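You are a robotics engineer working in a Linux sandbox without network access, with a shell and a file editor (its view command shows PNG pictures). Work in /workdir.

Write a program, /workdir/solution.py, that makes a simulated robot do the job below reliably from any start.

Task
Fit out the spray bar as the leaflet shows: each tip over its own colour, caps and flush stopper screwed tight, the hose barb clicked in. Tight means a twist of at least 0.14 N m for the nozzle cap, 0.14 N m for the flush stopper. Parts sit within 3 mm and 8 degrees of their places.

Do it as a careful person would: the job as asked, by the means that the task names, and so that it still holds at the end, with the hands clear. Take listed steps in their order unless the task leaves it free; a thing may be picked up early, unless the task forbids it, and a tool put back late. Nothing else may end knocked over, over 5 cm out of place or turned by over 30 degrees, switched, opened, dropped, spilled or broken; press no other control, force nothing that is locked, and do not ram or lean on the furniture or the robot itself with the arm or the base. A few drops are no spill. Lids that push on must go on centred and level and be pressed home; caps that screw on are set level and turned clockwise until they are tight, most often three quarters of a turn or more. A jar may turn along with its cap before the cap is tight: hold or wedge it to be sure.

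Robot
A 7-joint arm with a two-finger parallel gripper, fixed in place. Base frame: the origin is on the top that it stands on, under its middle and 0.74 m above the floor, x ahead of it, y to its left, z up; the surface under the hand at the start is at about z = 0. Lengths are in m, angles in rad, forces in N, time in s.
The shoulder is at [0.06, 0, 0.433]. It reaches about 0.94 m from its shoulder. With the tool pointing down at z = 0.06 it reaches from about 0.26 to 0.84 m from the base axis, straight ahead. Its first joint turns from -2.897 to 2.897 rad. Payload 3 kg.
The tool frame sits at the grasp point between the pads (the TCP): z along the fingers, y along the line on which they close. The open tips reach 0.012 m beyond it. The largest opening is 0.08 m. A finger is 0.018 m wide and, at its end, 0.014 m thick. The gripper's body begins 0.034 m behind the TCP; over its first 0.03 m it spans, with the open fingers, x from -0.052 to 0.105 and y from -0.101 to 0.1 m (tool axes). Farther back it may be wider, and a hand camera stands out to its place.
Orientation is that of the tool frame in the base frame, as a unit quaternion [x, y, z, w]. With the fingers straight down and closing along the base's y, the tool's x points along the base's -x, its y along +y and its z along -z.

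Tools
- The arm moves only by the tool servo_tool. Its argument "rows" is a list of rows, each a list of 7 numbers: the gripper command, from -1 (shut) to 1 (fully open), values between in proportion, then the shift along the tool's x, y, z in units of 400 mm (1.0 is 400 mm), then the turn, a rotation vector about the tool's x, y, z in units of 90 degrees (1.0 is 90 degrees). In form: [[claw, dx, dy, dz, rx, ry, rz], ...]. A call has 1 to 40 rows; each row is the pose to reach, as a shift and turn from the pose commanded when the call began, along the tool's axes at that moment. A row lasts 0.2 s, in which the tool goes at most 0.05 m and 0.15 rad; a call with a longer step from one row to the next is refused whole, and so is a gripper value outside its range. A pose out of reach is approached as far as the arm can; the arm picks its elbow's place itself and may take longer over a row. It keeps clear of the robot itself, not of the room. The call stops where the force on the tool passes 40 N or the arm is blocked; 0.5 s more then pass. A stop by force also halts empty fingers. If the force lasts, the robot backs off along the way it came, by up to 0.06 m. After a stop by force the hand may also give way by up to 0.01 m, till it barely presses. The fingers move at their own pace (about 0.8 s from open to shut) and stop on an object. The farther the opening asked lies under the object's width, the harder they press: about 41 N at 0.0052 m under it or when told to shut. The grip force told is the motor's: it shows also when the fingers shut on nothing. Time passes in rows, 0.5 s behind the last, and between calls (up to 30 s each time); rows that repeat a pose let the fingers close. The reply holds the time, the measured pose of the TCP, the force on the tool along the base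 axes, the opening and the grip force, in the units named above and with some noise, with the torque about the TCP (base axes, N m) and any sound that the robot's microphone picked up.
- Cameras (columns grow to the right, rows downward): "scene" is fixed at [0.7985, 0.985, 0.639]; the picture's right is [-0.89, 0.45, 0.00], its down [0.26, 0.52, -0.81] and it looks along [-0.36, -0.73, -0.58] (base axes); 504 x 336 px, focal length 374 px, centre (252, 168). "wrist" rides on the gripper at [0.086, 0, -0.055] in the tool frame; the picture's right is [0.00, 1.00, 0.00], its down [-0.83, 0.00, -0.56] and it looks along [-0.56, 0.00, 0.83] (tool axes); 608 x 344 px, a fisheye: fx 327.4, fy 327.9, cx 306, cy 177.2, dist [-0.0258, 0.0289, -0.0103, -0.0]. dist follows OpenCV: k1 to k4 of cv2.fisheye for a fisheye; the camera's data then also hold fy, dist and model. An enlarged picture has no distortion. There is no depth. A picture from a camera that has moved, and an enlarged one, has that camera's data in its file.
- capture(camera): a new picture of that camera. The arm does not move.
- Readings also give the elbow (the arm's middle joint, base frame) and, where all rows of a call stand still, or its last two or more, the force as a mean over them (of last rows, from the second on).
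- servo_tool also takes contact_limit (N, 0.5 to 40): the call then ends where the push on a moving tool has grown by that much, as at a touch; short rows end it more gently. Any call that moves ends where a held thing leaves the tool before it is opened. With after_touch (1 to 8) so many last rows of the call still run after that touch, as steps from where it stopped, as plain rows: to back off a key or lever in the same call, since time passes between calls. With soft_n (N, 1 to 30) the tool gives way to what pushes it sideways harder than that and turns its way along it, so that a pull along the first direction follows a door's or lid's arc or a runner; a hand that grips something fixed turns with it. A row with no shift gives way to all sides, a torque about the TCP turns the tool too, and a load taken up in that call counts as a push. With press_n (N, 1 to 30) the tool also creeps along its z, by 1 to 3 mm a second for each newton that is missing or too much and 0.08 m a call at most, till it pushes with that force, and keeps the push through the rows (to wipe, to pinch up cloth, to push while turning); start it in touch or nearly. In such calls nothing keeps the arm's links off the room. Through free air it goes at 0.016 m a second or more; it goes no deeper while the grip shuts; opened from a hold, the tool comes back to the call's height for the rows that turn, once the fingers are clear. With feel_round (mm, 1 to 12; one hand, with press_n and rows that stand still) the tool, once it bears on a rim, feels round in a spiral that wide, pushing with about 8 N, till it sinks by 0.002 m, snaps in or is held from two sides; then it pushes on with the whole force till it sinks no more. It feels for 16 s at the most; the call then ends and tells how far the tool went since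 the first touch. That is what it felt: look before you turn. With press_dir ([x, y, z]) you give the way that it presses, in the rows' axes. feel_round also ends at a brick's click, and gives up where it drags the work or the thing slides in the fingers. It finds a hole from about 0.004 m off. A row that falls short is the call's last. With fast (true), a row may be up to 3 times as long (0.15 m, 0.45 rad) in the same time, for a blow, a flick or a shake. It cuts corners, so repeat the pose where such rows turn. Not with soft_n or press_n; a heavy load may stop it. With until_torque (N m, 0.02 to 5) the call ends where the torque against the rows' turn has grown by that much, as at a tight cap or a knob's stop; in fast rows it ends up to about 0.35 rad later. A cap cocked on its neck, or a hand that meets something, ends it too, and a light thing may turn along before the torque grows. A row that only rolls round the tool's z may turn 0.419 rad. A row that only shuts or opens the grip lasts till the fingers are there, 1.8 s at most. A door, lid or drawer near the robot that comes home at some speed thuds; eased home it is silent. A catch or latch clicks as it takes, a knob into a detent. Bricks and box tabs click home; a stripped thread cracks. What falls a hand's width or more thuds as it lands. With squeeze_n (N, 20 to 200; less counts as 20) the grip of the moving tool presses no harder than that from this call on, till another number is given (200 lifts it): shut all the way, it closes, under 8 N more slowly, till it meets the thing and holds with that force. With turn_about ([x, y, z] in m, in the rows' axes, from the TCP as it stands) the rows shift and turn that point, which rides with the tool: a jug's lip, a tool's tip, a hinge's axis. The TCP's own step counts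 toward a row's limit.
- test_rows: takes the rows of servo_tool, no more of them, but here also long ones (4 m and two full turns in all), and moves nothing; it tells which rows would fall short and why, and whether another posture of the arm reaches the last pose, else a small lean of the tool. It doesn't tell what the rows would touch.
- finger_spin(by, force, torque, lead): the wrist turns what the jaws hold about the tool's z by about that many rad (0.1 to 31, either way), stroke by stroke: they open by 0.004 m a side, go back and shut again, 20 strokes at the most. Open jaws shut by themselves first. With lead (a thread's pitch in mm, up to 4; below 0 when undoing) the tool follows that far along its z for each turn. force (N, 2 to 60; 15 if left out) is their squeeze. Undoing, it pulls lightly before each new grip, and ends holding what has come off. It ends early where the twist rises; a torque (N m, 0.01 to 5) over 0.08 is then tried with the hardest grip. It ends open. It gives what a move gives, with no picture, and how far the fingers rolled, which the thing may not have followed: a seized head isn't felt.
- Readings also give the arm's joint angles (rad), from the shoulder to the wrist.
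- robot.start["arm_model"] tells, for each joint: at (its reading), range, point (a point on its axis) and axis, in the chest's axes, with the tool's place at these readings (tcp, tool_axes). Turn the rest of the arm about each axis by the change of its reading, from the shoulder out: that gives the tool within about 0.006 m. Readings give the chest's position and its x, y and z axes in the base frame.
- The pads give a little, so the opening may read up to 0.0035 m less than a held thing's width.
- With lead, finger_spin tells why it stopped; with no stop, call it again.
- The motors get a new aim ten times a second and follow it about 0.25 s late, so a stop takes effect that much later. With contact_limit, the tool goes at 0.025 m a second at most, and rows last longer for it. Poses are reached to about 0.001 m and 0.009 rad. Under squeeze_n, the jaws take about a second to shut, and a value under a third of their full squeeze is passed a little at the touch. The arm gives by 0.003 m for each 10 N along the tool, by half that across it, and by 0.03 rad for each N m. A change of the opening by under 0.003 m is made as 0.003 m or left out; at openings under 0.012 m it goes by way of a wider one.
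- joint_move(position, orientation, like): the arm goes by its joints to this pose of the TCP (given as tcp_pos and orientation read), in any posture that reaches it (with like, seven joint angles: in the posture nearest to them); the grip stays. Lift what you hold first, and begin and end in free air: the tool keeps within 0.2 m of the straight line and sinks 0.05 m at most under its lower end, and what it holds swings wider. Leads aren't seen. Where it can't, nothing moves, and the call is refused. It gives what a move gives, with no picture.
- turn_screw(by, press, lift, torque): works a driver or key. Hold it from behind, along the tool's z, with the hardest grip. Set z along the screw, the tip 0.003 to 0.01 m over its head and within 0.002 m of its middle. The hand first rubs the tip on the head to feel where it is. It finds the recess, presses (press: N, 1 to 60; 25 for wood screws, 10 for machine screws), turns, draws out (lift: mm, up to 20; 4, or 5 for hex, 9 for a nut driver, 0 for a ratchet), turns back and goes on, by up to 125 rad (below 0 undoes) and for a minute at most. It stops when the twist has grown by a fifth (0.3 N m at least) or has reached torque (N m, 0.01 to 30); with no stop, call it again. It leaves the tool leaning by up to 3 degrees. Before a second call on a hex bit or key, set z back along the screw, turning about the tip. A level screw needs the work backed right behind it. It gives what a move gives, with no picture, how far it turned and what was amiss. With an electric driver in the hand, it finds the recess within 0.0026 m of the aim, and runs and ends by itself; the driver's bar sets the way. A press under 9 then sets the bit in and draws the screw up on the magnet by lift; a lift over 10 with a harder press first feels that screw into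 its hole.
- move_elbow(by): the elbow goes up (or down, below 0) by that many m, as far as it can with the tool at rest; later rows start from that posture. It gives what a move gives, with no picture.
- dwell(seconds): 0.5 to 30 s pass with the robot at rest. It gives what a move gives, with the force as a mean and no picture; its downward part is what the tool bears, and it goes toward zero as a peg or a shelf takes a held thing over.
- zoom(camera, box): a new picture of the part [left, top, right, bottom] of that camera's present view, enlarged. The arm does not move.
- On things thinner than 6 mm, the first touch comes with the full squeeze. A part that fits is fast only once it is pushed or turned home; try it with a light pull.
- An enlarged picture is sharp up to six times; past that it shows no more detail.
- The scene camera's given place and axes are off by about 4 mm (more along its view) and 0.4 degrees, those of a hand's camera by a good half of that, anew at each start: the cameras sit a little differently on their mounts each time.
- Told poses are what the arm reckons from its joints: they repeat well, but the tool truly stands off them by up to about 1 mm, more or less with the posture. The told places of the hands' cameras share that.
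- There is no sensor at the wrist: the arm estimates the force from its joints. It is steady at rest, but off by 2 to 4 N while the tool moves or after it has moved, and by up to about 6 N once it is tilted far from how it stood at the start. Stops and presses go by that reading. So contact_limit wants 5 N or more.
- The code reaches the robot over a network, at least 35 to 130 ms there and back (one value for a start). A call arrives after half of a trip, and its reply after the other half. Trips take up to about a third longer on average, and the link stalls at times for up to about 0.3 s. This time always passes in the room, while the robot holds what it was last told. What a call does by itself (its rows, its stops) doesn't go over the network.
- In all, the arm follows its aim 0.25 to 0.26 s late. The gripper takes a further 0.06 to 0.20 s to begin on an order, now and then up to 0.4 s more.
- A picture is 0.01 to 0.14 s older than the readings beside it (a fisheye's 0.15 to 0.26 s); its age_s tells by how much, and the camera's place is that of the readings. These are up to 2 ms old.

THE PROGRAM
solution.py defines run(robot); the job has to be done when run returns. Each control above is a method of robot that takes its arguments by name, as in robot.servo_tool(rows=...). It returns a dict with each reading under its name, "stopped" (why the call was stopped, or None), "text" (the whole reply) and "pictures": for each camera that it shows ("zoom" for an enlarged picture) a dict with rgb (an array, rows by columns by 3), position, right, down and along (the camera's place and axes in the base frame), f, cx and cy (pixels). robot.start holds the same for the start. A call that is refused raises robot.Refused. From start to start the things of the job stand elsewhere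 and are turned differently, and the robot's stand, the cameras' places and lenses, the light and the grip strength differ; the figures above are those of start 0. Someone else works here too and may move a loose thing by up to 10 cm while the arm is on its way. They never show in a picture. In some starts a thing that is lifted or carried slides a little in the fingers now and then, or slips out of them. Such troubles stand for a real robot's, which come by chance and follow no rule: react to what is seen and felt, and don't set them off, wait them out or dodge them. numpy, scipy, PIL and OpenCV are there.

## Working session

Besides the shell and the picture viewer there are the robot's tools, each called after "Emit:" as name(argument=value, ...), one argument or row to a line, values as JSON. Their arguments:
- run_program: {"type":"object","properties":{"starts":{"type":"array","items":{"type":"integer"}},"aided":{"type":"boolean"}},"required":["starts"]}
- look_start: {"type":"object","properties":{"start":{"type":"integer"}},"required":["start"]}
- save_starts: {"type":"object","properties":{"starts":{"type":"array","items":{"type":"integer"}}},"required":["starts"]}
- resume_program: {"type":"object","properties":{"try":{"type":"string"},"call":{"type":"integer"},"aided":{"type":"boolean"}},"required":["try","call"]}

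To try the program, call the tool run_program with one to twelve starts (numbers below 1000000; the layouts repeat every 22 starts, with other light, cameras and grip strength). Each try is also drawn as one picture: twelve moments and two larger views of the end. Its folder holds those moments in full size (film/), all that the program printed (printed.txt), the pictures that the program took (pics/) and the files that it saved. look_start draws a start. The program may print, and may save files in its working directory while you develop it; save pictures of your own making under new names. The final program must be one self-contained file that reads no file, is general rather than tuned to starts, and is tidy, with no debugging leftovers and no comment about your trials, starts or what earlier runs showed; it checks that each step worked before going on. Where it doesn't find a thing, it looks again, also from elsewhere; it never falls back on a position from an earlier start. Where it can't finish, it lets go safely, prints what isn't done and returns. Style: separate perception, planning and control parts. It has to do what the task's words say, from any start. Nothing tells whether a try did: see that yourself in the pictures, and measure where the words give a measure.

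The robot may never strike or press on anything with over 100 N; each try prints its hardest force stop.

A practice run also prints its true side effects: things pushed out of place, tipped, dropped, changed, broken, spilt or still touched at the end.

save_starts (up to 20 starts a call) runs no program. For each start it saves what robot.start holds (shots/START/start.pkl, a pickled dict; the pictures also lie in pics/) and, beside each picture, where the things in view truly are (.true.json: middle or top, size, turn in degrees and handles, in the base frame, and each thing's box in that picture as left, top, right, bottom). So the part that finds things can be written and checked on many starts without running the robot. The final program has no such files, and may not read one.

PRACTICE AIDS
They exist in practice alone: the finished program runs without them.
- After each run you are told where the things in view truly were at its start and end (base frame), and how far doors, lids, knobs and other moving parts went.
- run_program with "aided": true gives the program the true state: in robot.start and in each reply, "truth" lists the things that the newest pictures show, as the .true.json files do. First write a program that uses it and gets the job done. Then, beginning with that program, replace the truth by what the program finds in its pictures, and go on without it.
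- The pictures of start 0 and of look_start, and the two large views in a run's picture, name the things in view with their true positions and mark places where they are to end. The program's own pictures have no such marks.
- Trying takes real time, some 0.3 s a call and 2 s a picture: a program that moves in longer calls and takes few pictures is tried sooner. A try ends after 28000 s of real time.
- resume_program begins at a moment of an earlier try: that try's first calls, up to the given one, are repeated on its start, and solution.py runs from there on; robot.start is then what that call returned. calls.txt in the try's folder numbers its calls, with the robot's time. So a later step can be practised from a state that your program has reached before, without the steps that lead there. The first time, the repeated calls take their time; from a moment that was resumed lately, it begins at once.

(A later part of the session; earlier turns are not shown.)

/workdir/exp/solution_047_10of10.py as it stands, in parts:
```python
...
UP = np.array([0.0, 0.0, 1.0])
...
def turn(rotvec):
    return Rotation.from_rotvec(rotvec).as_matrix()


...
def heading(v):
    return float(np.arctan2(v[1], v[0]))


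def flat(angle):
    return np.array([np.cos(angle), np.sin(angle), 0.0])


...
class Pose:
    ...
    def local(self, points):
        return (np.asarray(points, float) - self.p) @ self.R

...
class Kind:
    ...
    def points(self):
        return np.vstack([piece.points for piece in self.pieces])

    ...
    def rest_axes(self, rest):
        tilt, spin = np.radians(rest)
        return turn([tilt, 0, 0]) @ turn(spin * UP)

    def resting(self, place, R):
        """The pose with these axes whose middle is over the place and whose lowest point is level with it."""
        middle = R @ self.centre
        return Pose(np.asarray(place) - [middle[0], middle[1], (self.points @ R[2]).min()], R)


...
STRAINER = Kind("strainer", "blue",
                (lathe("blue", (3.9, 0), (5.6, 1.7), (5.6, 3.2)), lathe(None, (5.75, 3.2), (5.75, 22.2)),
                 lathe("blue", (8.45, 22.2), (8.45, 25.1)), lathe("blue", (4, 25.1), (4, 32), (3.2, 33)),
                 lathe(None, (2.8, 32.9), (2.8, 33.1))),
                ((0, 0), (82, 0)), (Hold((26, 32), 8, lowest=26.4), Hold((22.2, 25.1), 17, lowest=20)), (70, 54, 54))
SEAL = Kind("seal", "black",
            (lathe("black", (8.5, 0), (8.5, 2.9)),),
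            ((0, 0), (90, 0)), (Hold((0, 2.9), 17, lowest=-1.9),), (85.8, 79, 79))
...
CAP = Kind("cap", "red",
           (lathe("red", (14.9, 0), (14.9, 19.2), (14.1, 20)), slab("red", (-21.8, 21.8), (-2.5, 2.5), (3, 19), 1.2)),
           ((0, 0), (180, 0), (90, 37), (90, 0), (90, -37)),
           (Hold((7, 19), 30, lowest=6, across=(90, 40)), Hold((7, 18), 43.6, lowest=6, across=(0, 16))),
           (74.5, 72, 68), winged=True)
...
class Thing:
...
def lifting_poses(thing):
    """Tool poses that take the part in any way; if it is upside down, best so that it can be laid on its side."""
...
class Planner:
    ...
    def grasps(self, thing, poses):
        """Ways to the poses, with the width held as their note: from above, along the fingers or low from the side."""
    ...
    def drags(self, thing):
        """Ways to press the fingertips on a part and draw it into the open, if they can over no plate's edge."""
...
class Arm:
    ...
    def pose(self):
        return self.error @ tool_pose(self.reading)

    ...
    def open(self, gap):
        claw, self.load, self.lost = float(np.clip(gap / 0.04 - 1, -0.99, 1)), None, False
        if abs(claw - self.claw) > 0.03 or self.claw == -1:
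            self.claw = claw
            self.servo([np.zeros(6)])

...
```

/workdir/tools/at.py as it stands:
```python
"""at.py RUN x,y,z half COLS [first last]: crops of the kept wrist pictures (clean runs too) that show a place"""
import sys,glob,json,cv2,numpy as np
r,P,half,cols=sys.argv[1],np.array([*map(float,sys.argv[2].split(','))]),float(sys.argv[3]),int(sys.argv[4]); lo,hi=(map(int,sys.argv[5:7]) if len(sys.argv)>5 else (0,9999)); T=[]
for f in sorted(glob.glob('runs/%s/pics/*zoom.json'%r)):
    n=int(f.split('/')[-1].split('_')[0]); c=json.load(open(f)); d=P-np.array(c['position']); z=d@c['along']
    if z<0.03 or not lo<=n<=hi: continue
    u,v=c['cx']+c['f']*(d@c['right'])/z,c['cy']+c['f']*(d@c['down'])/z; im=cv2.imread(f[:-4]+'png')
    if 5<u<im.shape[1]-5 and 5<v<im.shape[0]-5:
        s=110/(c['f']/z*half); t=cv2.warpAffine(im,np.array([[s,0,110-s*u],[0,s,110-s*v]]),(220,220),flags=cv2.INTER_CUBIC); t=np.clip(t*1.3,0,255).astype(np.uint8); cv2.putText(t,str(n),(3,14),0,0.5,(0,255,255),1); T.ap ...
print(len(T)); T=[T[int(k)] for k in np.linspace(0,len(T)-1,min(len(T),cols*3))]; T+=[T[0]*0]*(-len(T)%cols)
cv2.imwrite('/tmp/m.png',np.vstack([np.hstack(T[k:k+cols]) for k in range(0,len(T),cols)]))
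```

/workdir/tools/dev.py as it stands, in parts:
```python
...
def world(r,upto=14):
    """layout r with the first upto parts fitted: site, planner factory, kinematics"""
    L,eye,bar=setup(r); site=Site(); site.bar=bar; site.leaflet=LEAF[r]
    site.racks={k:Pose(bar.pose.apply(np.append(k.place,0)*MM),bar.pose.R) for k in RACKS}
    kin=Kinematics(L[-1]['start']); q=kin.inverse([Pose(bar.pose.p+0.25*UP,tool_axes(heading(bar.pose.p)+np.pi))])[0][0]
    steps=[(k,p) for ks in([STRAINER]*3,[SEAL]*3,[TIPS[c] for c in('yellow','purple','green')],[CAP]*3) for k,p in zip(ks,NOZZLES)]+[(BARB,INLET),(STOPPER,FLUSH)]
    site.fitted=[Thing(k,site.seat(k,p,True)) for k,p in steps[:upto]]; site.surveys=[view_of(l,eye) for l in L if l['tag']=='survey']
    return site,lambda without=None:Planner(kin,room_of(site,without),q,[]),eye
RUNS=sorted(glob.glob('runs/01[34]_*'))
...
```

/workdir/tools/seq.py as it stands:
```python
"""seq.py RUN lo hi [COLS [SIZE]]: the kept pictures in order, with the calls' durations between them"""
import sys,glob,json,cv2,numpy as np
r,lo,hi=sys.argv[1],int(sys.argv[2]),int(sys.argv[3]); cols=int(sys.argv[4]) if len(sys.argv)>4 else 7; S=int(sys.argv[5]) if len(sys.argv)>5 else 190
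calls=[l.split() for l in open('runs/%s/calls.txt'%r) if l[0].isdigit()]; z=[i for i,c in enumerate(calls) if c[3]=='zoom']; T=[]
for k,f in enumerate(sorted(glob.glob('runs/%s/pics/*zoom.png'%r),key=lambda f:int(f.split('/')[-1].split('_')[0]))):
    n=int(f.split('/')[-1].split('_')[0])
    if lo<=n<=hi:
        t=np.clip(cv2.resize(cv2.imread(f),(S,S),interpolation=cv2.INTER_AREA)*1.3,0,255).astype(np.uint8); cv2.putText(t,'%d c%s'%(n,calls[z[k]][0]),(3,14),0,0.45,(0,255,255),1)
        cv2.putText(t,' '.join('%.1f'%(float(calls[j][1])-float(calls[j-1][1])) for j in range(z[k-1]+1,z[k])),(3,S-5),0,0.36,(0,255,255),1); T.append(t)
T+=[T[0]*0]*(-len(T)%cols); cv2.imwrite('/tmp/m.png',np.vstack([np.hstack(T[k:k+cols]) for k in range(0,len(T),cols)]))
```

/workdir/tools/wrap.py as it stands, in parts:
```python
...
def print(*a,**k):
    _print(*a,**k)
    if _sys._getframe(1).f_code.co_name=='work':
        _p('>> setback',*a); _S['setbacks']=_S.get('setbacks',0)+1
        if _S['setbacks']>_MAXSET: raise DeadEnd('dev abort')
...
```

```bash
cd /workdir && cat src/e_kin.py; cat tools/dev.py tools/resume.py; head -30 runs/048_start238/calls.txt; wc -l runs/048_start2{38,40,41}/calls.txt; cat runs/048_start238/pics/230*.json
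```

```text
# ---------------------------------------------------------------------------- planning

def stacked(poses):
    return np.array([pose.p for pose in poses]), np.array([pose.R for pose in poses])


class Kinematics:
    """Forward and inverse kinematics, for many postures at once."""

    def __init__(self, start):
        model = start["arm_model"]
        chest = Pose(np.array(start["chest position"]), np.array(start["chest axes"]).T)
        self.at = np.array(model["at"])
        self.low, self.high = np.array(model["range"]).T
        self.points = chest.apply(model["point"])
        self.axes = unit(np.array(model["axis"]) @ chest.R.T)
        self.tool = chest @ Pose(np.array(model["tcp"]),
                                 Rotation.from_matrix(np.transpose(model["tool_axes"])).as_matrix())
        self.skew = np.array([np.cross(np.eye(3), a) for a in self.axes])

    def forward(self, q):
        """Tool places, tool axes, and a point on and the way of each joint's axis."""
        q = np.atleast_2d(q) - self.at
        n = len(q)
        R, t = np.tile(np.eye(3), (n, 1, 1)), np.zeros((n, 3))
        points, axes = np.empty((n, 7, 3)), np.empty((n, 7, 3))
        for j, K in enumerate(self.skew):
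            points[:, j], axes[:, j] = R @ self.points[j] + t, R @ self.axes[j]
            a = q[:, j, None, None]
            R = R @ (np.eye(3) + np.sin(a) * K + (1 - np.cos(a)) * (K @ K))
            t = points[:, j] - R @ self.points[j]
        return R @ self.tool.p + t, R @ self.tool.R, points, axes

    def inverse(self, poses, seed=None, free=lambda q: True):
        """Postures for the poses, near the seed or with the elbow as high as is free, and which of them hold."""
        p, R = stacked(poses)
        if seed is not None:
            return self._solve(p, R, np.broadcast_to(seed, (len(p), 7)))
        q, strain = np.zeros((len(p), 7)), np.full(len(p), np.inf)
        for swivel, flip in ((0, 0), (0, 2.4), (0, -2.4), (0.8, 0), (-0.8, 0)):
            left = np.flatnonzero(strain > 0.4)
            if len(left):
                found, ok = self._solve(p[left], R[left], self._guess(p[left], R[left], swivel, flip))
                better = ok & free(found) & (self.strain(found) < strain[left])
                q[left[better]], strain[left[better]] = found[better], self.strain(found[better])
        return q, strain < np.inf

    def errors(self, postures, offsets):
        """For each posture, the motion from the told pose of the tool to its true one, given the joints' errors."""
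        told, true = (map(Pose, *self.forward(np.add(postures, extra))[:2]) for extra in (0, offsets))
        return [b @ a.inverse() for a, b in zip(told, true)]

    def spare_reach(self, p, R):
        """How much further the arm could stretch towards each pose."""
        shoulder, elbow, wrist = self.points[1::2]
        (x, y, z), away = self.tool.local(wrist), np.einsum("nij,ni->nj", R, shoulder - p)
        length = np.linalg.norm(elbow - shoulder) + np.linalg.norm(wrist - elbow)
        return length - np.hypot(np.hypot(away[:, 0], away[:, 1]) - np.hypot(x, y), away[:, 2] - z)

    def idle_motion(self, q):
        """For each posture, the way in which the joints can move while the tool stays still."""
        tool, _, points, axes = self.forward(q)
        return np.linalg.svd(np.concatenate([np.cross(axes, tool[:, None] - points), axes], 2))[0][:, :, -1]

    def strain(self, q):
        """How near the postures come to the joints' stops, or to a sideways elbow."""
        slack = np.minimum(q - self.low, self.high - q)
        return np.sum(np.maximum(0, 1 - slack / 0.3) ** 2, axis=-1) + 0.3 * q[..., 2] ** 2

    def _solve(self, p, R, q):
        low, high = self.low + 0.06, self.high - 0.06
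        q = np.clip(q, low, high)
        rest = q.copy()
        for step in range(60):
            tp, tR, points, axes = self.forward(q)
            error = np.hstack([p - tp, 0.3 * rotvec_of(R @ tR.transpose(0, 2, 1))])
            size = np.linalg.norm(error, axis=1)
            if step == 59 or (step > 8 and size.max() < 1e-4):
                break
            J = np.concatenate([np.cross(axes, tp[:, None] - points), 0.3 * axes], 2).transpose(0, 2, 1)
            error *= np.minimum(1, 0.1 / np.maximum(size, 1e-9))[:, None]
            pull = np.zeros_like(q)
            if step < 40:
                pull[:, 2] = 0.3 * (rest[:, 2] - q[:, 2])
                pull += 0.5 * (np.clip(q, low + 0.15, high - 0.15) - q)
            free = np.ones_like(q)
            for _ in range(2):
                Jf = J * free[:, None]
                gain = Jf.transpose(0, 2, 1) @ np.linalg.inv(Jf @ Jf.transpose(0, 2, 1) + 1e-4 * np.eye(6))
                move = pull * free + (gain @ (error[..., None] - Jf @ pull[..., None]))[..., 0]
                free = free * ~(((q <= low) & (move < 0)) | ((q >= high) & (move > 0)))
            q = np.clip(q + np.clip(move, -0.4, 0.4), low, high)
        return q, size < 5e-4

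    def _guess(self, p, R, swivel, flip):
        """Rough postures for the poses, with the elbow swung aside by swivel and the wrist turned over by flip."""
        wrist = p - 0.207 * R[:, :, 2] - self.points[0]
        swing = np.arctan2(wrist[:, 1], wrist[:, 0])
        out = np.clip((np.hypot(wrist[:, 0], wrist[:, 1]) - 0.25) / 0.5, 0, 1)
        yaw = np.arctan2(-R[:, 1, 0], -R[:, 0, 0])
        middle = (self.low[6] + self.high[6]) / 2
        lean, bend = (0.4, 0.1) if flip else (1.3 * out - 0.2, 0.4 + 0.6 * out)
        return np.stack(np.broadcast_arrays(swing - 0.7 * swivel, lean, swivel, 2.85 - 1.9 * out,
                                            flip - 0.5 * swivel, bend, middle + wrap(swing - yaw - flip - middle)), 1)
"""exec'd by the offline scripts: loads src and adds drawing helpers"""
import glob,pickle,sys,time
for _f in sorted(glob.glob('src/[a-z]_*.py')): exec(compile(open(_f).read(),_f,'exec'))
from tools.data import *
from tools.mont import mont
np.set_printoptions(precision=4,suppress=True,linewidth=170)
def view_of(l,eye): return View(l['pic'],tool_pose(l['arm']),l['arm']['finger_gap'],eye)
def bgr(v): return np.ascontiguousarray(v.rgb[...,::-1])
def draw_solids(im,v,solids,c=(0,255,0)):
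    for piece,pose in solids:
        cv2.polylines(im,[cv2.convexHull(np.round(np.clip(v.project(pose.apply(piece.points)),-1e4,1e4)*16).astype(np.int32))],True,c,1,cv2.LINE_AA,4)
    return im
def draw_thing(im,v,t,c=(0,255,0),others=()):
    _,px,_=outline(v,t,others)
    for p in px: cv2.circle(im,tuple(np.round(p*16).astype(int)),10,c,-1,cv2.LINE_AA,4)
    return im
def crop(im,c,h,out=None):
    o=out or 2*h; z=o/(2*h)
    return cv2.warpAffine(im,np.array([[z,0,o/2-z*c[0]],[0,z,o/2-z*c[1]]]),(o,o),flags=cv2.INTER_CUBIC)
def label(im,t,row=0): cv2.putText(im,t,(3,13+14*row),0,0.45,(0,255,255),1); return im
def tilt_of(p): return np.degrees(angle_between(p.axis,UP))
CAL=pickle.load(open('/workdir/tools/calib.pkl','rb'))
def setup(r):
    L=log(r); eye=Eye(L[-1]['start']); eye.learn_table([view_of(l,eye) for l in L if l['tag']=='over'])
    c=CAL[r]; eye.mount=Pose(c[0],c[1]); return L,eye,Bar(Pose(c[2],c[3]),dict(zip(NOZZLES,('yellow','purple','green'))))
def zoomed(v,P,half,out=600,gain=1.5):
    import copy; v=copy.copy(v); c=v.project(P); h=half*v.scale(P); z=out/(2*h)
    im=crop(np.clip(bgr(v)*gain,0,255).astype(np.uint8),c,h,out); v.centre=(v.centre-c)*z+out/2; v.f*=z; v.frame=np.array([out,out]); return im,v
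def start0():
    L=pickle.load(open('runs/007_start0/log.pkl','rb')); eye=Eye(pickle.load(open('shots/0/start.pkl','rb')))
    eye.learn_table([view_of(l,eye) for l in L[32:]])
    bar=Bar(Pose(np.array([0.435,0.2717,0]),turn(np.pi/4*UP)),{},{})
    P=dict(F=FLUSH,Y=NOZZLES[0],P=NOZZLES[1],G=NOZZLES[2],I=INLET)
    S=[find_bore(view_of(l,eye),bar,P[l['tag'][4]],0.006) for l in L if l['tag'].startswith('port')]
    S=[s for s in S if s and angle_between(s.view.camera.R@s.place,-UP)>0.3]
    bar,res=calibrate(eye,bar,S); return L,eye,bar,res
KN={'nozzle strainer':STRAINER,'rubber seal':SEAL,'nozzle cap':CAP,'hose barb':BARB,'flush stopper':STOPPER,**{p+' nozzle tip':k for p,k in TIPS.items()}}
LEAF={r:Pose(*x) for r,x in pickle.load(open('/workdir/tools/leaf.pkl','rb')).items()}
def true_things(r,L=None):
    """things from the truth; lying ones by the pictures"""
    L,eye,bar=setup(r); out=[]
    for t in L[-1]['truth']:
        if t['name'] not in KN: continue
        k=KN[t['name']]
        if t['tilt']==0 and not k.winged: out.append(Thing(k,Pose(np.array([*t['centre'][:2],t['foot_top_z'][0]]),np.eye(3)))); continue
        V=[view_of(l,eye) for l in L if l['tag'] in(t['name'],'survey')]; V=[v for v in V if v.holds(v.project(np.array(t['centre'])),15) and not v.cover(v.fingers,3)[tuple(v.project(np.array(t['centre'])).astype(int)[::-1])]]
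        V.sort(key=lambda v:-v.f); fl=0.005*(t['foot_top_z'][0]>0.003) if t['tilt']==0 else 0.005*(t['centre'][2]>0.0125)
        f=identify(V[:1],k,np.array([*t['centre'][:2],fl]),bar.solids,0.012)
        out.append(Thing(k,f.pose.shifted([0,0,fl-f.floor]),f.match))
    return out
KB={k.name:k for k in KINDS}
def load(run):
    """a dev run's log: (log, eye, site, view getter)"""
    r=sorted(glob.glob('runs/%s*'%run))[-1] if not run.startswith('runs') else run
    G=pickle.load(open(r+'/log.pkl','rb')); eye=Eye(G['start']); eye.table=G['table']; eye.mount=Pose(*G['mount']); site=Site()
    site.bar=Bar(Pose(*G['bar']),{}); site.leaflet=G['leaflet'] and Pose(*G['leaflet'])
    site.racks={k:Pose(site.bar.pose.apply(np.append(k.place,0)*MM),site.bar.pose.R) for k in RACKS}
    def V(n):
        l=G['views'][n]; site.loose,site.fitted=([Thing(KB[k],Pose(p,R),m) for k,p,R,m in l[x]] for x in('loose','fitted'))
        v=View(dict(rgb=cv2.imdecode(l['jpg'],1),f=l['f'],cx=l['c'][0],cy=l['c'][1]),Pose(*l['tool']),l['gap'],eye); v.n=n; v.truth=l['truth']
        v.loads=[Thing(KB[k],v.tool@Pose(p,R),m) for k,p,R,m in l.get('load',[])]
        return v
    return G,eye,site,V
def sheet(ims,cols,out='/tmp/m.png'):
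    ims=list(ims); ims+=[np.zeros_like(ims[0])]*(-len(ims)%cols); cv2.imwrite(out,np.vstack([np.hstack(ims[i:i+cols]) for i in range(0,len(ims),cols)]))
def draw_terms(im,w,v,t,others=(),span=0.6*MM):
    P,px,nr=outline(v,t,others); off,cl=find_edges(v,t.kind.paint,px,nr,max(span*v.scale(t.middle),2))
    for p,o,c,n in zip(w.project(P),off,cl,nr):
        good=c>0.5 and abs(o)/v.scale(t.middle)<0.4*MM
        cv2.circle(im,tuple(np.round(p*16).astype(int)),20,(0,255,0) if good else (0,255,255) if c>0.5 else (0,0,255),-1,cv2.LINE_AA,4)
    return im
def world(r,upto=14):
    """layout r with the first upto parts fitted: site, planner factory, kinematics"""
    L,eye,bar=setup(r); site=Site(); site.bar=bar; site.leaflet=LEAF[r]
    site.racks={k:Pose(bar.pose.apply(np.append(k.place,0)*MM),bar.pose.R) for k in RACKS}
    kin=Kinematics(L[-1]['start']); q=kin.inverse([Pose(bar.pose.p+0.25*UP,tool_axes(heading(bar.pose.p)+np.pi))])[0][0]
    steps=[(k,p) for ks in([STRAINER]*3,[SEAL]*3,[TIPS[c] for c in('yellow','purple','green')],[CAP]*3) for k,p in zip(ks,NOZZLES)]+[(BARB,INLET),(STOPPER,FLUSH)]
    site.fitted=[Thing(k,site.seat(k,p,True)) for k,p in steps[:upto]]; site.surveys=[view_of(l,eye) for l in L if l['tag']=='survey']
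    return site,lambda without=None:Planner(kin,room_of(site,without),q,[]),eye
RUNS=sorted(glob.glob('runs/01[34]_*'))
def recal(run):
    """an old run's log with the new calibration applied"""
    G,eye,site,V=load(run); S=[]; kin=Kinematics(G['start'])
    for n in range(5,min(26,len(G["views"]))):
        v=V(n)
        if G['views'][n]['loose']: break
        if v.f<1000: continue
        p=min(PORTS,key=lambda p:np.linalg.norm(v.project(site.bar.mouth(p))-v.frame/2)); s=find_bore(v,site.bar,p,3*MM)
        if s is not None: S.append(Sighting(p,v,G['views'][n]['q'],s))
    M=[m for v in [V(n) for n in range(8) if V(n).f<700] for m in find_pads(v)]
    eye.mount,off,site.bar,res=calibrate(eye,kin,site.bar,S,M)
    def W(n):
        v=V(n); e=kin.errors([G['views'][n]['q']],off)[0]; v.tool=e@v.tool; v.loads=[Thing(t.kind,e@t.pose,t.match) for t in v.loads]; return v
    return G,eye,site,W
"""resume.py RUN VIEW [STEPS] : builds a dev solution that goes on from that view of that run; prints the call number"""
import sys,os,pickle
run,n=sys.argv[1],int(sys.argv[2]); steps=int(sys.argv[3]) if len(sys.argv)>3 else 99
open('/tmp/res.py','w').write('''
_RUN,_N,_STEPS=%r,%d,%d
def _init(self,robot):
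    G=_pk.load(open('/workdir/runs/%%s/log.pkl'%%_RUN,'rb')); KB={k.name:k for k in KINDS}
    self.robot,self.arm,self.eye,self.site=robot,Arm.__new__(Arm),Eye(G['start']),Site()
    st=robot.start; robot.start=G['start']; self.arm.__init__(robot); robot.r.start=G['start']
    self.arm.reading=robot.dwell(seconds=0.5); self.arm._aim=tool_pose(self.arm.reading); self.arm.claw=float(np.clip(self.arm.gap/0.04-1,-0.99,1))
    self.eye.table=G['table']; self.eye.mount=Pose(*G['mount']); self.arm.offsets=G['joints']; site=self.site
    site.bar=Bar(Pose(*G['bar']),dict(zip(NOZZLES,('yellow','purple','green')))); site.leaflet=G['leaflet'] and Pose(*G['leaflet'])
    site.racks={k:Pose(*p) for k,p in zip(RACKS,G['racks']) if p}
    site.loose,site.fitted=([Thing(KB[k],Pose(p,R),m) for k,p,R,m in G['views'][_N][x]] for x in('loose','fitted'))
    W=[l for l in G['views'][:12] if l['f']<700][-3:]
    self.surveys=[View(dict(rgb=cv2.imdecode(l['jpg'],1),f=l['f'],cx=l['c'][0],cy=l['c'][1]),Pose(*l['tool']),l['gap'],self.eye) for l in W]
Scout.__init__=_init; Scout.explore=lambda self:None
_left1=Fitter.steps_left; _todo=[]
def _left(self):
    if not _todo: _todo.extend(_left1(self)[:_STEPS])
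    return [s for s in _left1(self) if s in _todo]
Fitter.steps_left=_left
'''%(run,n,steps))
os.system('tools/build.sh dev /tmp/res.py')
print('call',pickle.load(open('runs/%s/log.pkl'%run,'rb'))['views'][n]['call'])
1 1.2 s servo_tool
2 2.6 s servo_tool
3 7.5 s joint_move
4 7.9 s zoom
5 8.3 s zoom
6 13.9 s servo_tool
7 15.9 s joint_move
8 16.3 s zoom
9 18.6 s joint_move
10 18.9 s zoom
11 23.2 s joint_move
12 23.6 s zoom
13 26.9 s joint_move
14 27.3 s zoom
15 29.9 s joint_move
16 30.9 s servo_tool
17 31.3 s zoom
18 32.9 s joint_move
19 34.4 s joint_move
20 34.8 s zoom
21 37.0 s joint_move
22 38.6 s joint_move
23 39.0 s zoom
24 40.7 s servo_tool
25 43.7 s joint_move
26 44.1 s zoom
27 47.2 s servo_tool
28 47.6 s zoom
29 49.9 s servo_tool
30 51.8 s joint_move
  693 runs/048_start238/calls.txt
  295 runs/048_start240/calls.txt
  318 runs/048_start241/calls.txt
 1306 total
{"position": [0.4267, -0.1625, 0.1925], "right": [0.5413, 0.8381, -0.0672], "down": [0.7161, -0.4176, 0.5594], "along": [0.4408, -0.3509, -0.8262], "f": 1209.7, "cx": 298.1, "cy": 207.4, "age_s": 0.243}
```

```bash
cd /workdir && export PYTHONPATH=$PYTHONPATH:. && python3 tools/at.py 048_start240 0.682,0.406,0.02 0.025 6 && cp /tmp/m.png /tmp/m240.png && python3 tools/seq.py 048_start238 222 300 6 230 && cp /tmp/m.png /tmp/m238.png
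```

```text
27
```

View /tmp/m240.png

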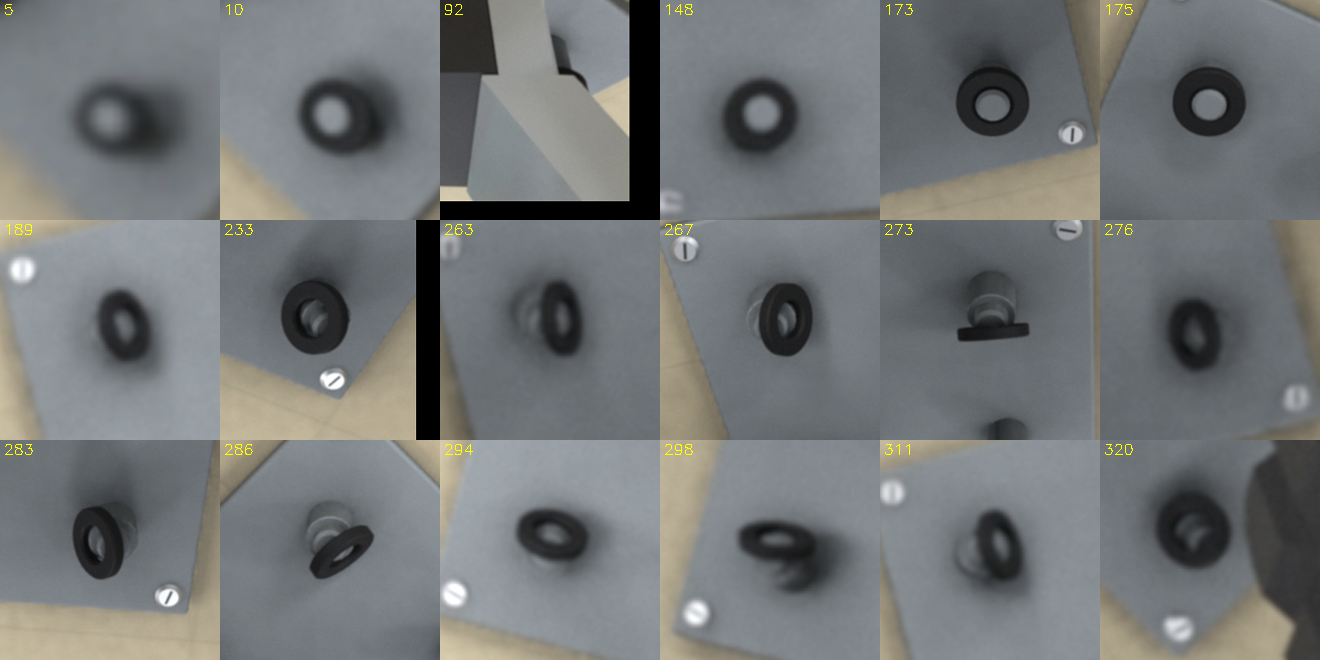

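View /tmp/m238.png

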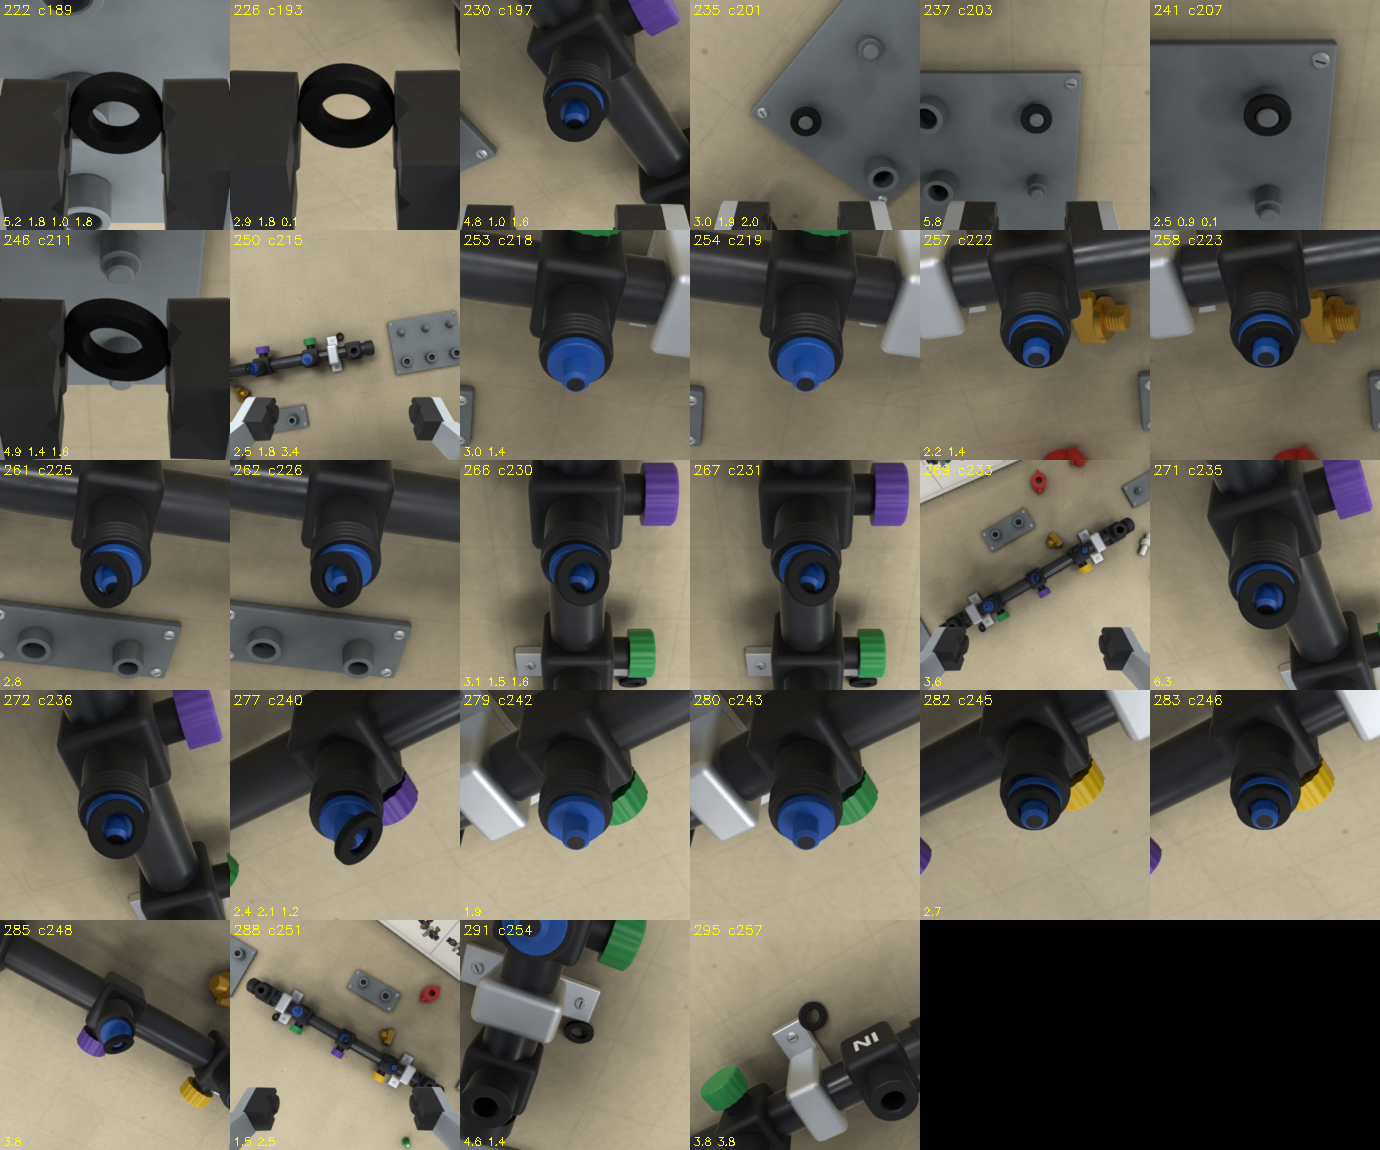

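```bash
cd /workdir && for d in runs/047_* runs/048_*; do echo "$d: $(sort $d/printed.txt | uniq -c | grep -v 'fitted out' | cut -c5-90 | tr '\n' ';')"; done | cut -c1-330; echo; for d in runs/04[0-6]_*; do echo "$d: $(grep -a '>> setback' $d/trace.txt 2>/dev/null | grep -a -i 'slip\|left the' | cut -c12-60 | tr '\n' ';')"; done | grep ';'
```

```text
runs/047_start220:   1 hose barb, IN: it doesn't go in;
runs/047_start221: 
runs/047_start222:   1 seal, third nozzle: no free way leads there;  1 strainer, middle nozzle: the fingers missed it;
runs/047_start223:   1 strainer, third nozzle: the fingers missed it;
runs/047_start224:   1 hose barb, IN: it has shifted in the fingers;  1 yellow tip, first nozzle: it isn't where it was;
runs/047_start225: 
runs/047_start226:   1 cap, middle nozzle: stopped on the way: the held thing left the tool; the commande;  1 hose barb, IN: stopped on the way: the held thing left the tool; the commanded pos;  1 seal, first nozzle: stopped on the way: stopped in row 10: the held thing left the;
runs/047_start227:   1 flush stopper, FLUSH: no free way leads there;
runs/047_start228: 
runs/047_start229:   1 strainer, middle nozzle: it doesn't go in;
runs/048_start230:   1 flush stopper, FLUSH: stopped on the way: stopped in row 11: the held thing left t;
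runs/048_start231: 
runs/048_start232: 
runs/048_start233:   1 seal, middle nozzle: stopped on the way: stopped in row 7: the held thing left the;  2 seal, third nozzle: it isn't where it was;  1 strainer, third nozzle: stopped on the way: stopped in row 19: the held thing left;
runs/048_start234: 
runs/048_start235:   1 yellow tip, first nozzle: it isn't where it was;
runs/048_start236: 
runs/048_start237: 
runs/048_start238:   1 Giving up: the seal doesn't go onto the third nozzle;  1 Not done: seal (third nozzle), yellow tip (first nozzle), purple tip (middle nozzl;  1 seal, middle nozzle: it can't be taken so that it fits;  1 seal, middle nozzle: it doesn't sit right;  1 seal, middle nozzle: it slipped out of the fingers;  1 sea
runs/048_start239: 
runs/048_start240:   1 Giving up: no seal can be found;  1 Not done: seal (third nozzle), yellow tip (first nozzle), purple tip (middle nozzl;  1 seal, first nozzle: it slipped out of the fingers;
runs/048_start241:   1 Giving up: the strainer doesn't go onto the third nozzle;  1 Not done: strainer (third nozzle), seal (first nozzle), seal (middle nozzle), seal;  6 strainer, middle nozzle: no free way leads there; 13 strainer, third nozzle: no free way leads there;

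runs/041_start180: cap, third nozzle: stopped on the way: stopped in;
runs/041_start183: purple tip, middle nozzle: stopped on the way: th;green tip, third nozzle: it slipped out of the fi;
runs/041_start185: strainer, middle nozzle: it slipped out of the fi;
runs/042_start187: seal, third nozzle: it slipped out of the fingers;seal, third nozzle: it slipped out of the fingers;hose barb, IN: stopped on the way: stopped in row;
runs/042_start188: purple tip, middle nozzle: stopped on the way: th;
runs/042_start189: cap, first nozzle: it slipped out of the fingers;
runs/042_start194: cap, middle nozzle: stopped on the way: stopped i;
runs/044_start188: flush stopper, FLUSH: stopped on the way: stopped;
runs/046_start210: strainer, first nozzle: it slipped out of the fin;purple tip, middle nozzle: stopped on the way: st;hose barb, IN: it slipped out of the fingers;hose barb, IN: stopped on the way: the held thing;flush stopper, FLUSH: stopped on the way: stopped;
```

```bash
cd /workdir && ls exp/*.py | tail -20; ls -d runs/0[2-4]*_start* | sed 's/_start.*//' | uniq -c | tr '\n' ' '; diff <(sed -n '/def pick/,/def drag/p' runs/045_start*/solution.py 2>/dev/null | head -60) <(sed -n '/def pick/,/def drag/p' solution.py) | head -40
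```

```text
exp/e1.py
exp/e2.py
exp/e3.py
exp/e4.py
exp/e5.py
exp/e6.py
exp/lib0.py
exp/lib1.py
exp/solution_047_10of10.py
exp/solution_e6.py
exp/view0.py
      1 runs/020       1 runs/021       3 runs/022       6 runs/023       2 runs/024      11 runs/025       1 runs/026      11 runs/027       1 runs/028       1 runs/029       1 runs/030       1 runs/031       1 runs/032       1 runs/033       4 runs/034       1 runs/035       1 runs/036       1 runs/037       1 runs/038      11 runs/039       1 runs/040      11 runs/041      11 runs/042       1 runs/043       1 runs/044       6 runs/045      11 runs/046      10 runs/047      12 runs/048 37,60d36
<     def pick(self, thing, grasps):
<         grasp = self.scout.go(grasps)
<         view, others = self.scout.snap(thing.middle, 0.04), self.site.around(thing)
<         now = thing
<         if visible_share(view, thing, others) > 0.4:
<             now = fit([view], thing, (1 * MM, 1 * MM, 0.2 * MM, 0.01, 0.01, 0.03), others=others, reach=2 * MM)
<             if now.match < 0.4 or np.linalg.norm(now.middle - thing.middle) > 3 * MM:
<                 raise Setback("it isn't where it was")
<         poses = [pose.shifted(now.middle - thing.middle) for pose in grasp.poses]
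<         sink = 2.5 * MM if thing.kind is SEAL and not thing.perched else 0
<         if self.arm.feel_along(poses[:-1] + [poses[-1].shifted(-sink * UP)]) > sink + 2.5 * MM:
<             self.site.misses.append(poses[-1])
<             self.leave(poses)
<             raise Setback("the fingers met something")
<         self.close_on(thing)
<         if self.arm.gap < MM or not -4.5 * MM < self.arm.gap - grasp.note < 2 * MM:
<             self.site.misses.append(poses[-1])
<             self.arm.open(grasp.gap)
<             self.leave(poses)
<             raise Setback("the fingers missed it")
<         self.site.forget(thing)
<         tool = self.arm.pose
<         self.arm.load = squared(in_hand(now, tool.shifted(tool.R[:, 1] * tool.local(poses[-1].p)[1])))
<         self.leave(poses)
```

```bash
cd /workdir && for r in 039 041 042 045 046; do echo "$r drops $(cat runs/${r}_*/trace.txt | grep -a -c '>> DROP') fails $(cat runs/${r}_*/trace.txt | grep -a -c '>> FAIL')"; done; grep -a '>> FAIL' runs/04[15]_*/trace.txt | cut -c1-150; cat tools/mc.py | head -50; ls tools
```

```text
039 drops 22 fails 0
041 drops 0 fails 0
042 drops 65 fails 5
045 drops 0 fails 0
046 drops 0 fails 0
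"""mc.py SEED N : how parts that lie near the bar can be got at, at their step and on the bare bar"""
exec(open('tools/dev.py').read())
rng=np.random.default_rng(int(sys.argv[1]))
KS=[(STRAINER,2,NOZZLES[2]),(TIPS['green'],8,NOZZLES[2]),(CAP,11,NOZZLES[2]),(BARB,12,INLET),(STOPPER,13,FLUSH)]
W={}
def how(site,pl,t,seat):
    p=pl(t)
    if next(p.transfers(t,seat),None): return 'T'
    if next(p.grasps(t,lifting_poses(t)),None): return 'L'
    w=next(p.drags(t),None)
    return 'D%d'%-np.degrees(np.arcsin(w.poses[-1].R[2,0])) if w else 'NONE'
for i in range(int(sys.argv[2])):
  for kind,upto,port in KS:
    r=RUNS[rng.integers(len(RUNS))]
    if r not in W: W[r]=world(r,14)
    site,pl,eye=W[r]; allf=site.__dict__.setdefault('allf',list(site.fitted)); site.fitted=allf[:upto]
    site.fitted=[Thing(f.kind,f.pose.turned(rng.uniform(0,6.3)*UP)) for f in site.fitted]; site.loose=[]
    while 1:
        x,y=rng.uniform(-.21,.21),rng.uniform(.026,.046)*rng.choice([-1,1])
        t=Thing(kind,kind.resting(site.bar.pose.apply([x,y,0]),turn(rng.uniform(0,6.3)*UP)@kind.rest_axes(kind.rests[0])))
        pts=t.pose.apply(kind.skin)
        if pl().room.distance(pts[None],np.zeros(len(pts)),False)[0]>3*MM: break
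    site.loose=[t]; a=how(site,pl,t,site.seat(kind,port)); b=''
    if a[0] not in 'TL':
        site.fitted=[]; b='bare '+how(site,pl,t,site.seat(kind,port))
    print(kind.name,a,b,'|',r[5:],round(x*1000),round(y*1000),flush=True)
at.py
both.py
build.sh
calib.pkl
case.py
cut.sh
data.py
dev.py
drags.py
ed.py
fold.py
inhand.py
layouts.py
leaf.pkl
mc.py
mc2.py
mem.py
mont.py
picks.py
plan.py
resume.py
seals.py
seen.py
seq.py
show.py
slips.py
stress.py
sum.py
things.pkl
third.py
tr.sh
two.sh
where.py
wrap.py
```

```bash
cd /workdir && grep -a '>> FAIL' runs/042_*/trace.txt | cut -c1-150; grep -a -h '>> DROP seal' runs/042_*/trace.txt | cut -c1-100; cat tools/seals.py | head -30; cat tools/cut.sh; grep -a -c '>> drag' runs/042_*/trace.txt | tr '\n' ' '
```

```text
runs/042_start188/trace.txt:>> FAIL flush stopper FLUSH too many tries
runs/042_start190/trace.txt:>> FAIL seal third nozzle too many tries
runs/042_start190/trace.txt:>> FAIL flush stopper FLUSH no flush stopper can be found
runs/042_start191/trace.txt:>> FAIL strainer third nozzle too many tries
runs/042_start193/trace.txt:>> FAIL strainer third nozzle too many tries
>> DROP seal [690.  30.  72.] bar frame [240.  95.  73.]
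>> DROP seal [ 478. -613.   86.] bar frame [271.  20.  87.]
>> DROP seal [ 671. -194.   86.] bar frame [271.  20.  86.]
>> DROP seal [648. 585.  88.] bar frame [372.  21.  88.]
>> DROP seal [342.  37. 177.] bar frame [-82.  -1. 177.]
>> DROP seal [560. 243. 135.] bar frame [118.  -9. 135.]
>> DROP seal [723. 443.  88.] bar frame [374.  18.  88.]
>> DROP seal [ 872. -196.   89.] bar frame [372.  19.  89.]
>> DROP seal [647. 442.  85.] bar frame [370.  21.  85.]
>> DROP seal [682. 407.  85.] bar frame [270.  19.  86.]
>> DROP seal [507. 186. 200.] bar frame [-11. -12. 200.]
import glob,re,sys
for r in sorted(glob.glob('/workdir/runs/%s*'%sys.argv[1])):
    L=open(r+'/trace.txt').read().split('\n'); on=False; out=''
    for l in L:
        if l.startswith('>> do '):
            if on: print(r[-3:],out)
            on=l.startswith('>> do seal'); out=''; stage=''
        if not on: continue
        if l.startswith('>> pick'): out+=' fl'+re.search(r'fl([-\d.]+)',l)[1]; stage='pick'
        elif l.startswith('>> put'): stage='put'
        elif l.startswith('>> pat'): out+=' PAT'; stage=''
        elif l.startswith('>> setback'): out+=' !'; stage=''
        elif l.startswith('>> '): stage=''
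        elif stage=='pick' and l.startswith('   go'): out+=' p'+re.search(r'pitch([-\d]+)',l)[1]
        elif stage=='pick' and 'squeeze' in l: out+=' g'+re.search(r'gap ([\d.]+)',l)[1]
        elif l.startswith('   in hand'): out+=' m'+re.search(r' m([\d.]+)>',l)[1][1:]+re.sub(r'\s+',' ',re.search(r'moved (.*\])',l)[1]).replace('[ ','[').replace('] [','|')
        elif stage=='put' and l.startswith('   feel_along'): out+=' =>%.1f'%(1000*float(re.search(r'-> ([\d.]+)',l)[1]))
    if on: print(r[-3:],out)
#!/bin/sh
# cut.sh RUN PATTERN N [SKIP] : N condensed lines of the trace from the (SKIP+1)-th match on
f=runs/$1/trace.txt; n=$(grep -n -- "$2" $f | sed -n "$((${4:-0}+1))p" | cut -d: -f1); n=$((n-${B:-0}))
sed -n "$n,$((n+$3))p" $f | sed 's/TRUE nozzle strainer/S/g; s/TRUE rubber seal/R/g; s/TRUE //g; s/Mz [-0-9.]* //; s/q7 [-0-9.]* //; s/contact_limit/cl/; s/  */ /g; s/\[ /[/g' | cut -c1-${W:-170}
runs/042_start187/trace.txt:1 runs/042_start188/trace.txt:19 runs/042_start189/trace.txt:0 runs/042_start190/trace.txt:5 runs/042_start191/trace.txt:6 runs/042_start192/trace.txt:0 runs/042_start193/trace.txt:6 runs/042_start194/trace.txt:0 runs/042_start195/trace.txt:1 runs/042_start196/trace.txt:0 runs/042_start197/trace.txt:1 
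```

```bash
cd /workdir && export PYTHONPATH=$PYTHONPATH:. && python3 tools/seq.py 048_start238 291 470 9 150
```

```text
(no output)
```

View /tmp/m.png

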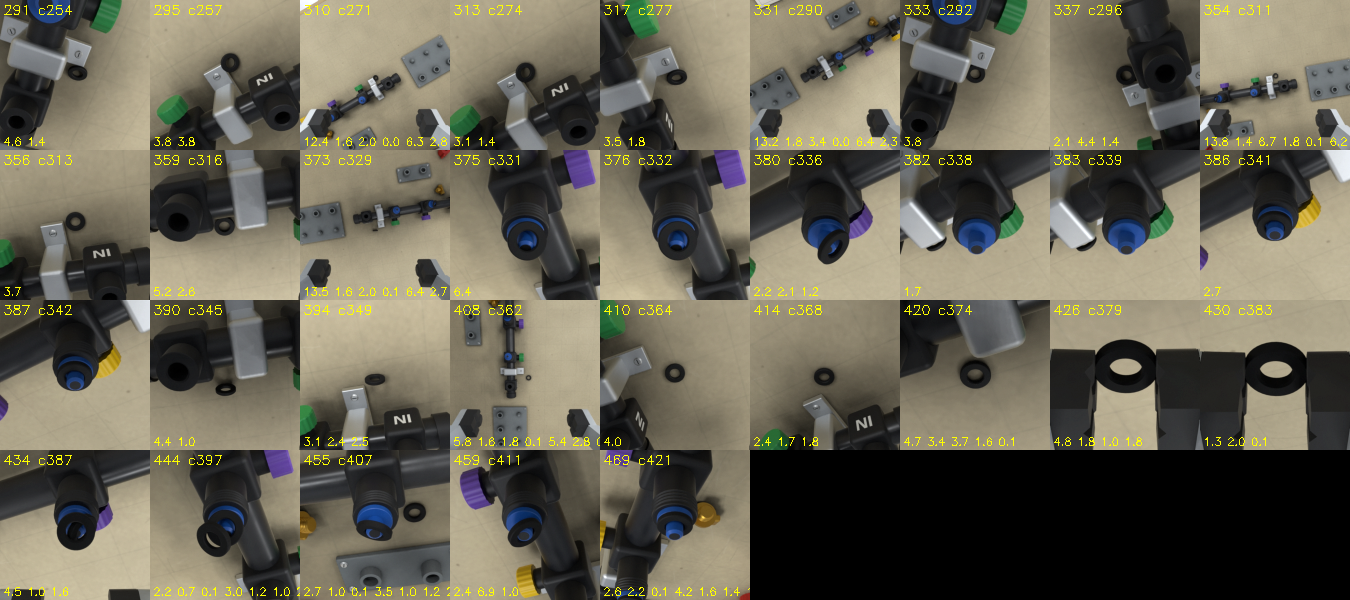

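```bash
cd /workdir && export PYTHONPATH=$PYTHONPATH:. && cat > /tmp/far.py <<'E'
exec(open('tools/dev.py').read())
site,pl,eye=world(RUNS[0],2); site.leaflet=None; site.racks={}
a=heading(site.bar.pose.p)
import sys
BEYOND=()
for kind in (STRAINER,SEAL,CAP):
  for r in (0.88,0.89,0.90,0.91,0.92,0.93):
    out=[]
    for yaw in (0,90,180):
        t=Thing(kind,kind.resting(r*flat(a),turn((a+np.radians(yaw))*UP)@kind.rest_axes(kind.rests[1 if kind is STRAINER else 0])))
        site.loose=[t]; p=pl(t)
        if next(p.grasps(t,lifting_poses(t)),None): out.append('L'); continue
        w=next(p.drags(t),None)
        out.append('D%d'%-np.degrees(np.arcsin(w.poses[-1].R[2,0])) if w else 'NONE')
    print(kind.name,r,out,flush=True)
k=pl().kinematics; print(k.low,k.high,k.points[1::2],k.tool.local(k.points[5]))
E
timeout 500 python3 /tmp/far.py
```

```text
strainer 0.88 ['L', 'L', 'L']
strainer 0.89 ['L', 'L', 'L']
strainer 0.9 ['L', 'L', 'L']
strainer 0.91 ['D-45', 'L', 'D-45']
strainer 0.92 ['NONE', 'D-45', 'NONE']
strainer 0.93 ['NONE', 'NONE', 'NONE']
seal 0.88 ['L', 'L', 'L']
seal 0.89 ['L', 'L', 'L']
seal 0.9 ['D-29', 'D-29', 'D-29']
seal 0.91 ['NONE', 'NONE', 'NONE']
seal 0.92 ['NONE', 'NONE', 'NONE']
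seal 0.93 ['NONE', 'NONE', 'NONE']
cap 0.88 ['L', 'L', 'L']
cap 0.89 ['L', 'L', 'L']
cap 0.9 ['L', 'L', 'L']
cap 0.91 ['D-45', 'D-45', 'D-45']
cap 0.92 ['D-45', 'D-45', 'D-45']
cap 0.93 ['D-45', 'NONE', 'D-45']
[-2.8623 -1.7279 -2.8623  0.1047 -2.8623 -0.576  -3.6477] [2.8623 1.7279 2.8623 3.0369 2.8623 3.1241 2.0769] [[ 0.06   -0.0001  0.4328]
 [ 0.0953  0.0529  0.7532]
 [ 0.2641  0.2974  0.4963]] [ 0.0502 -0.0723 -0.2071]
```

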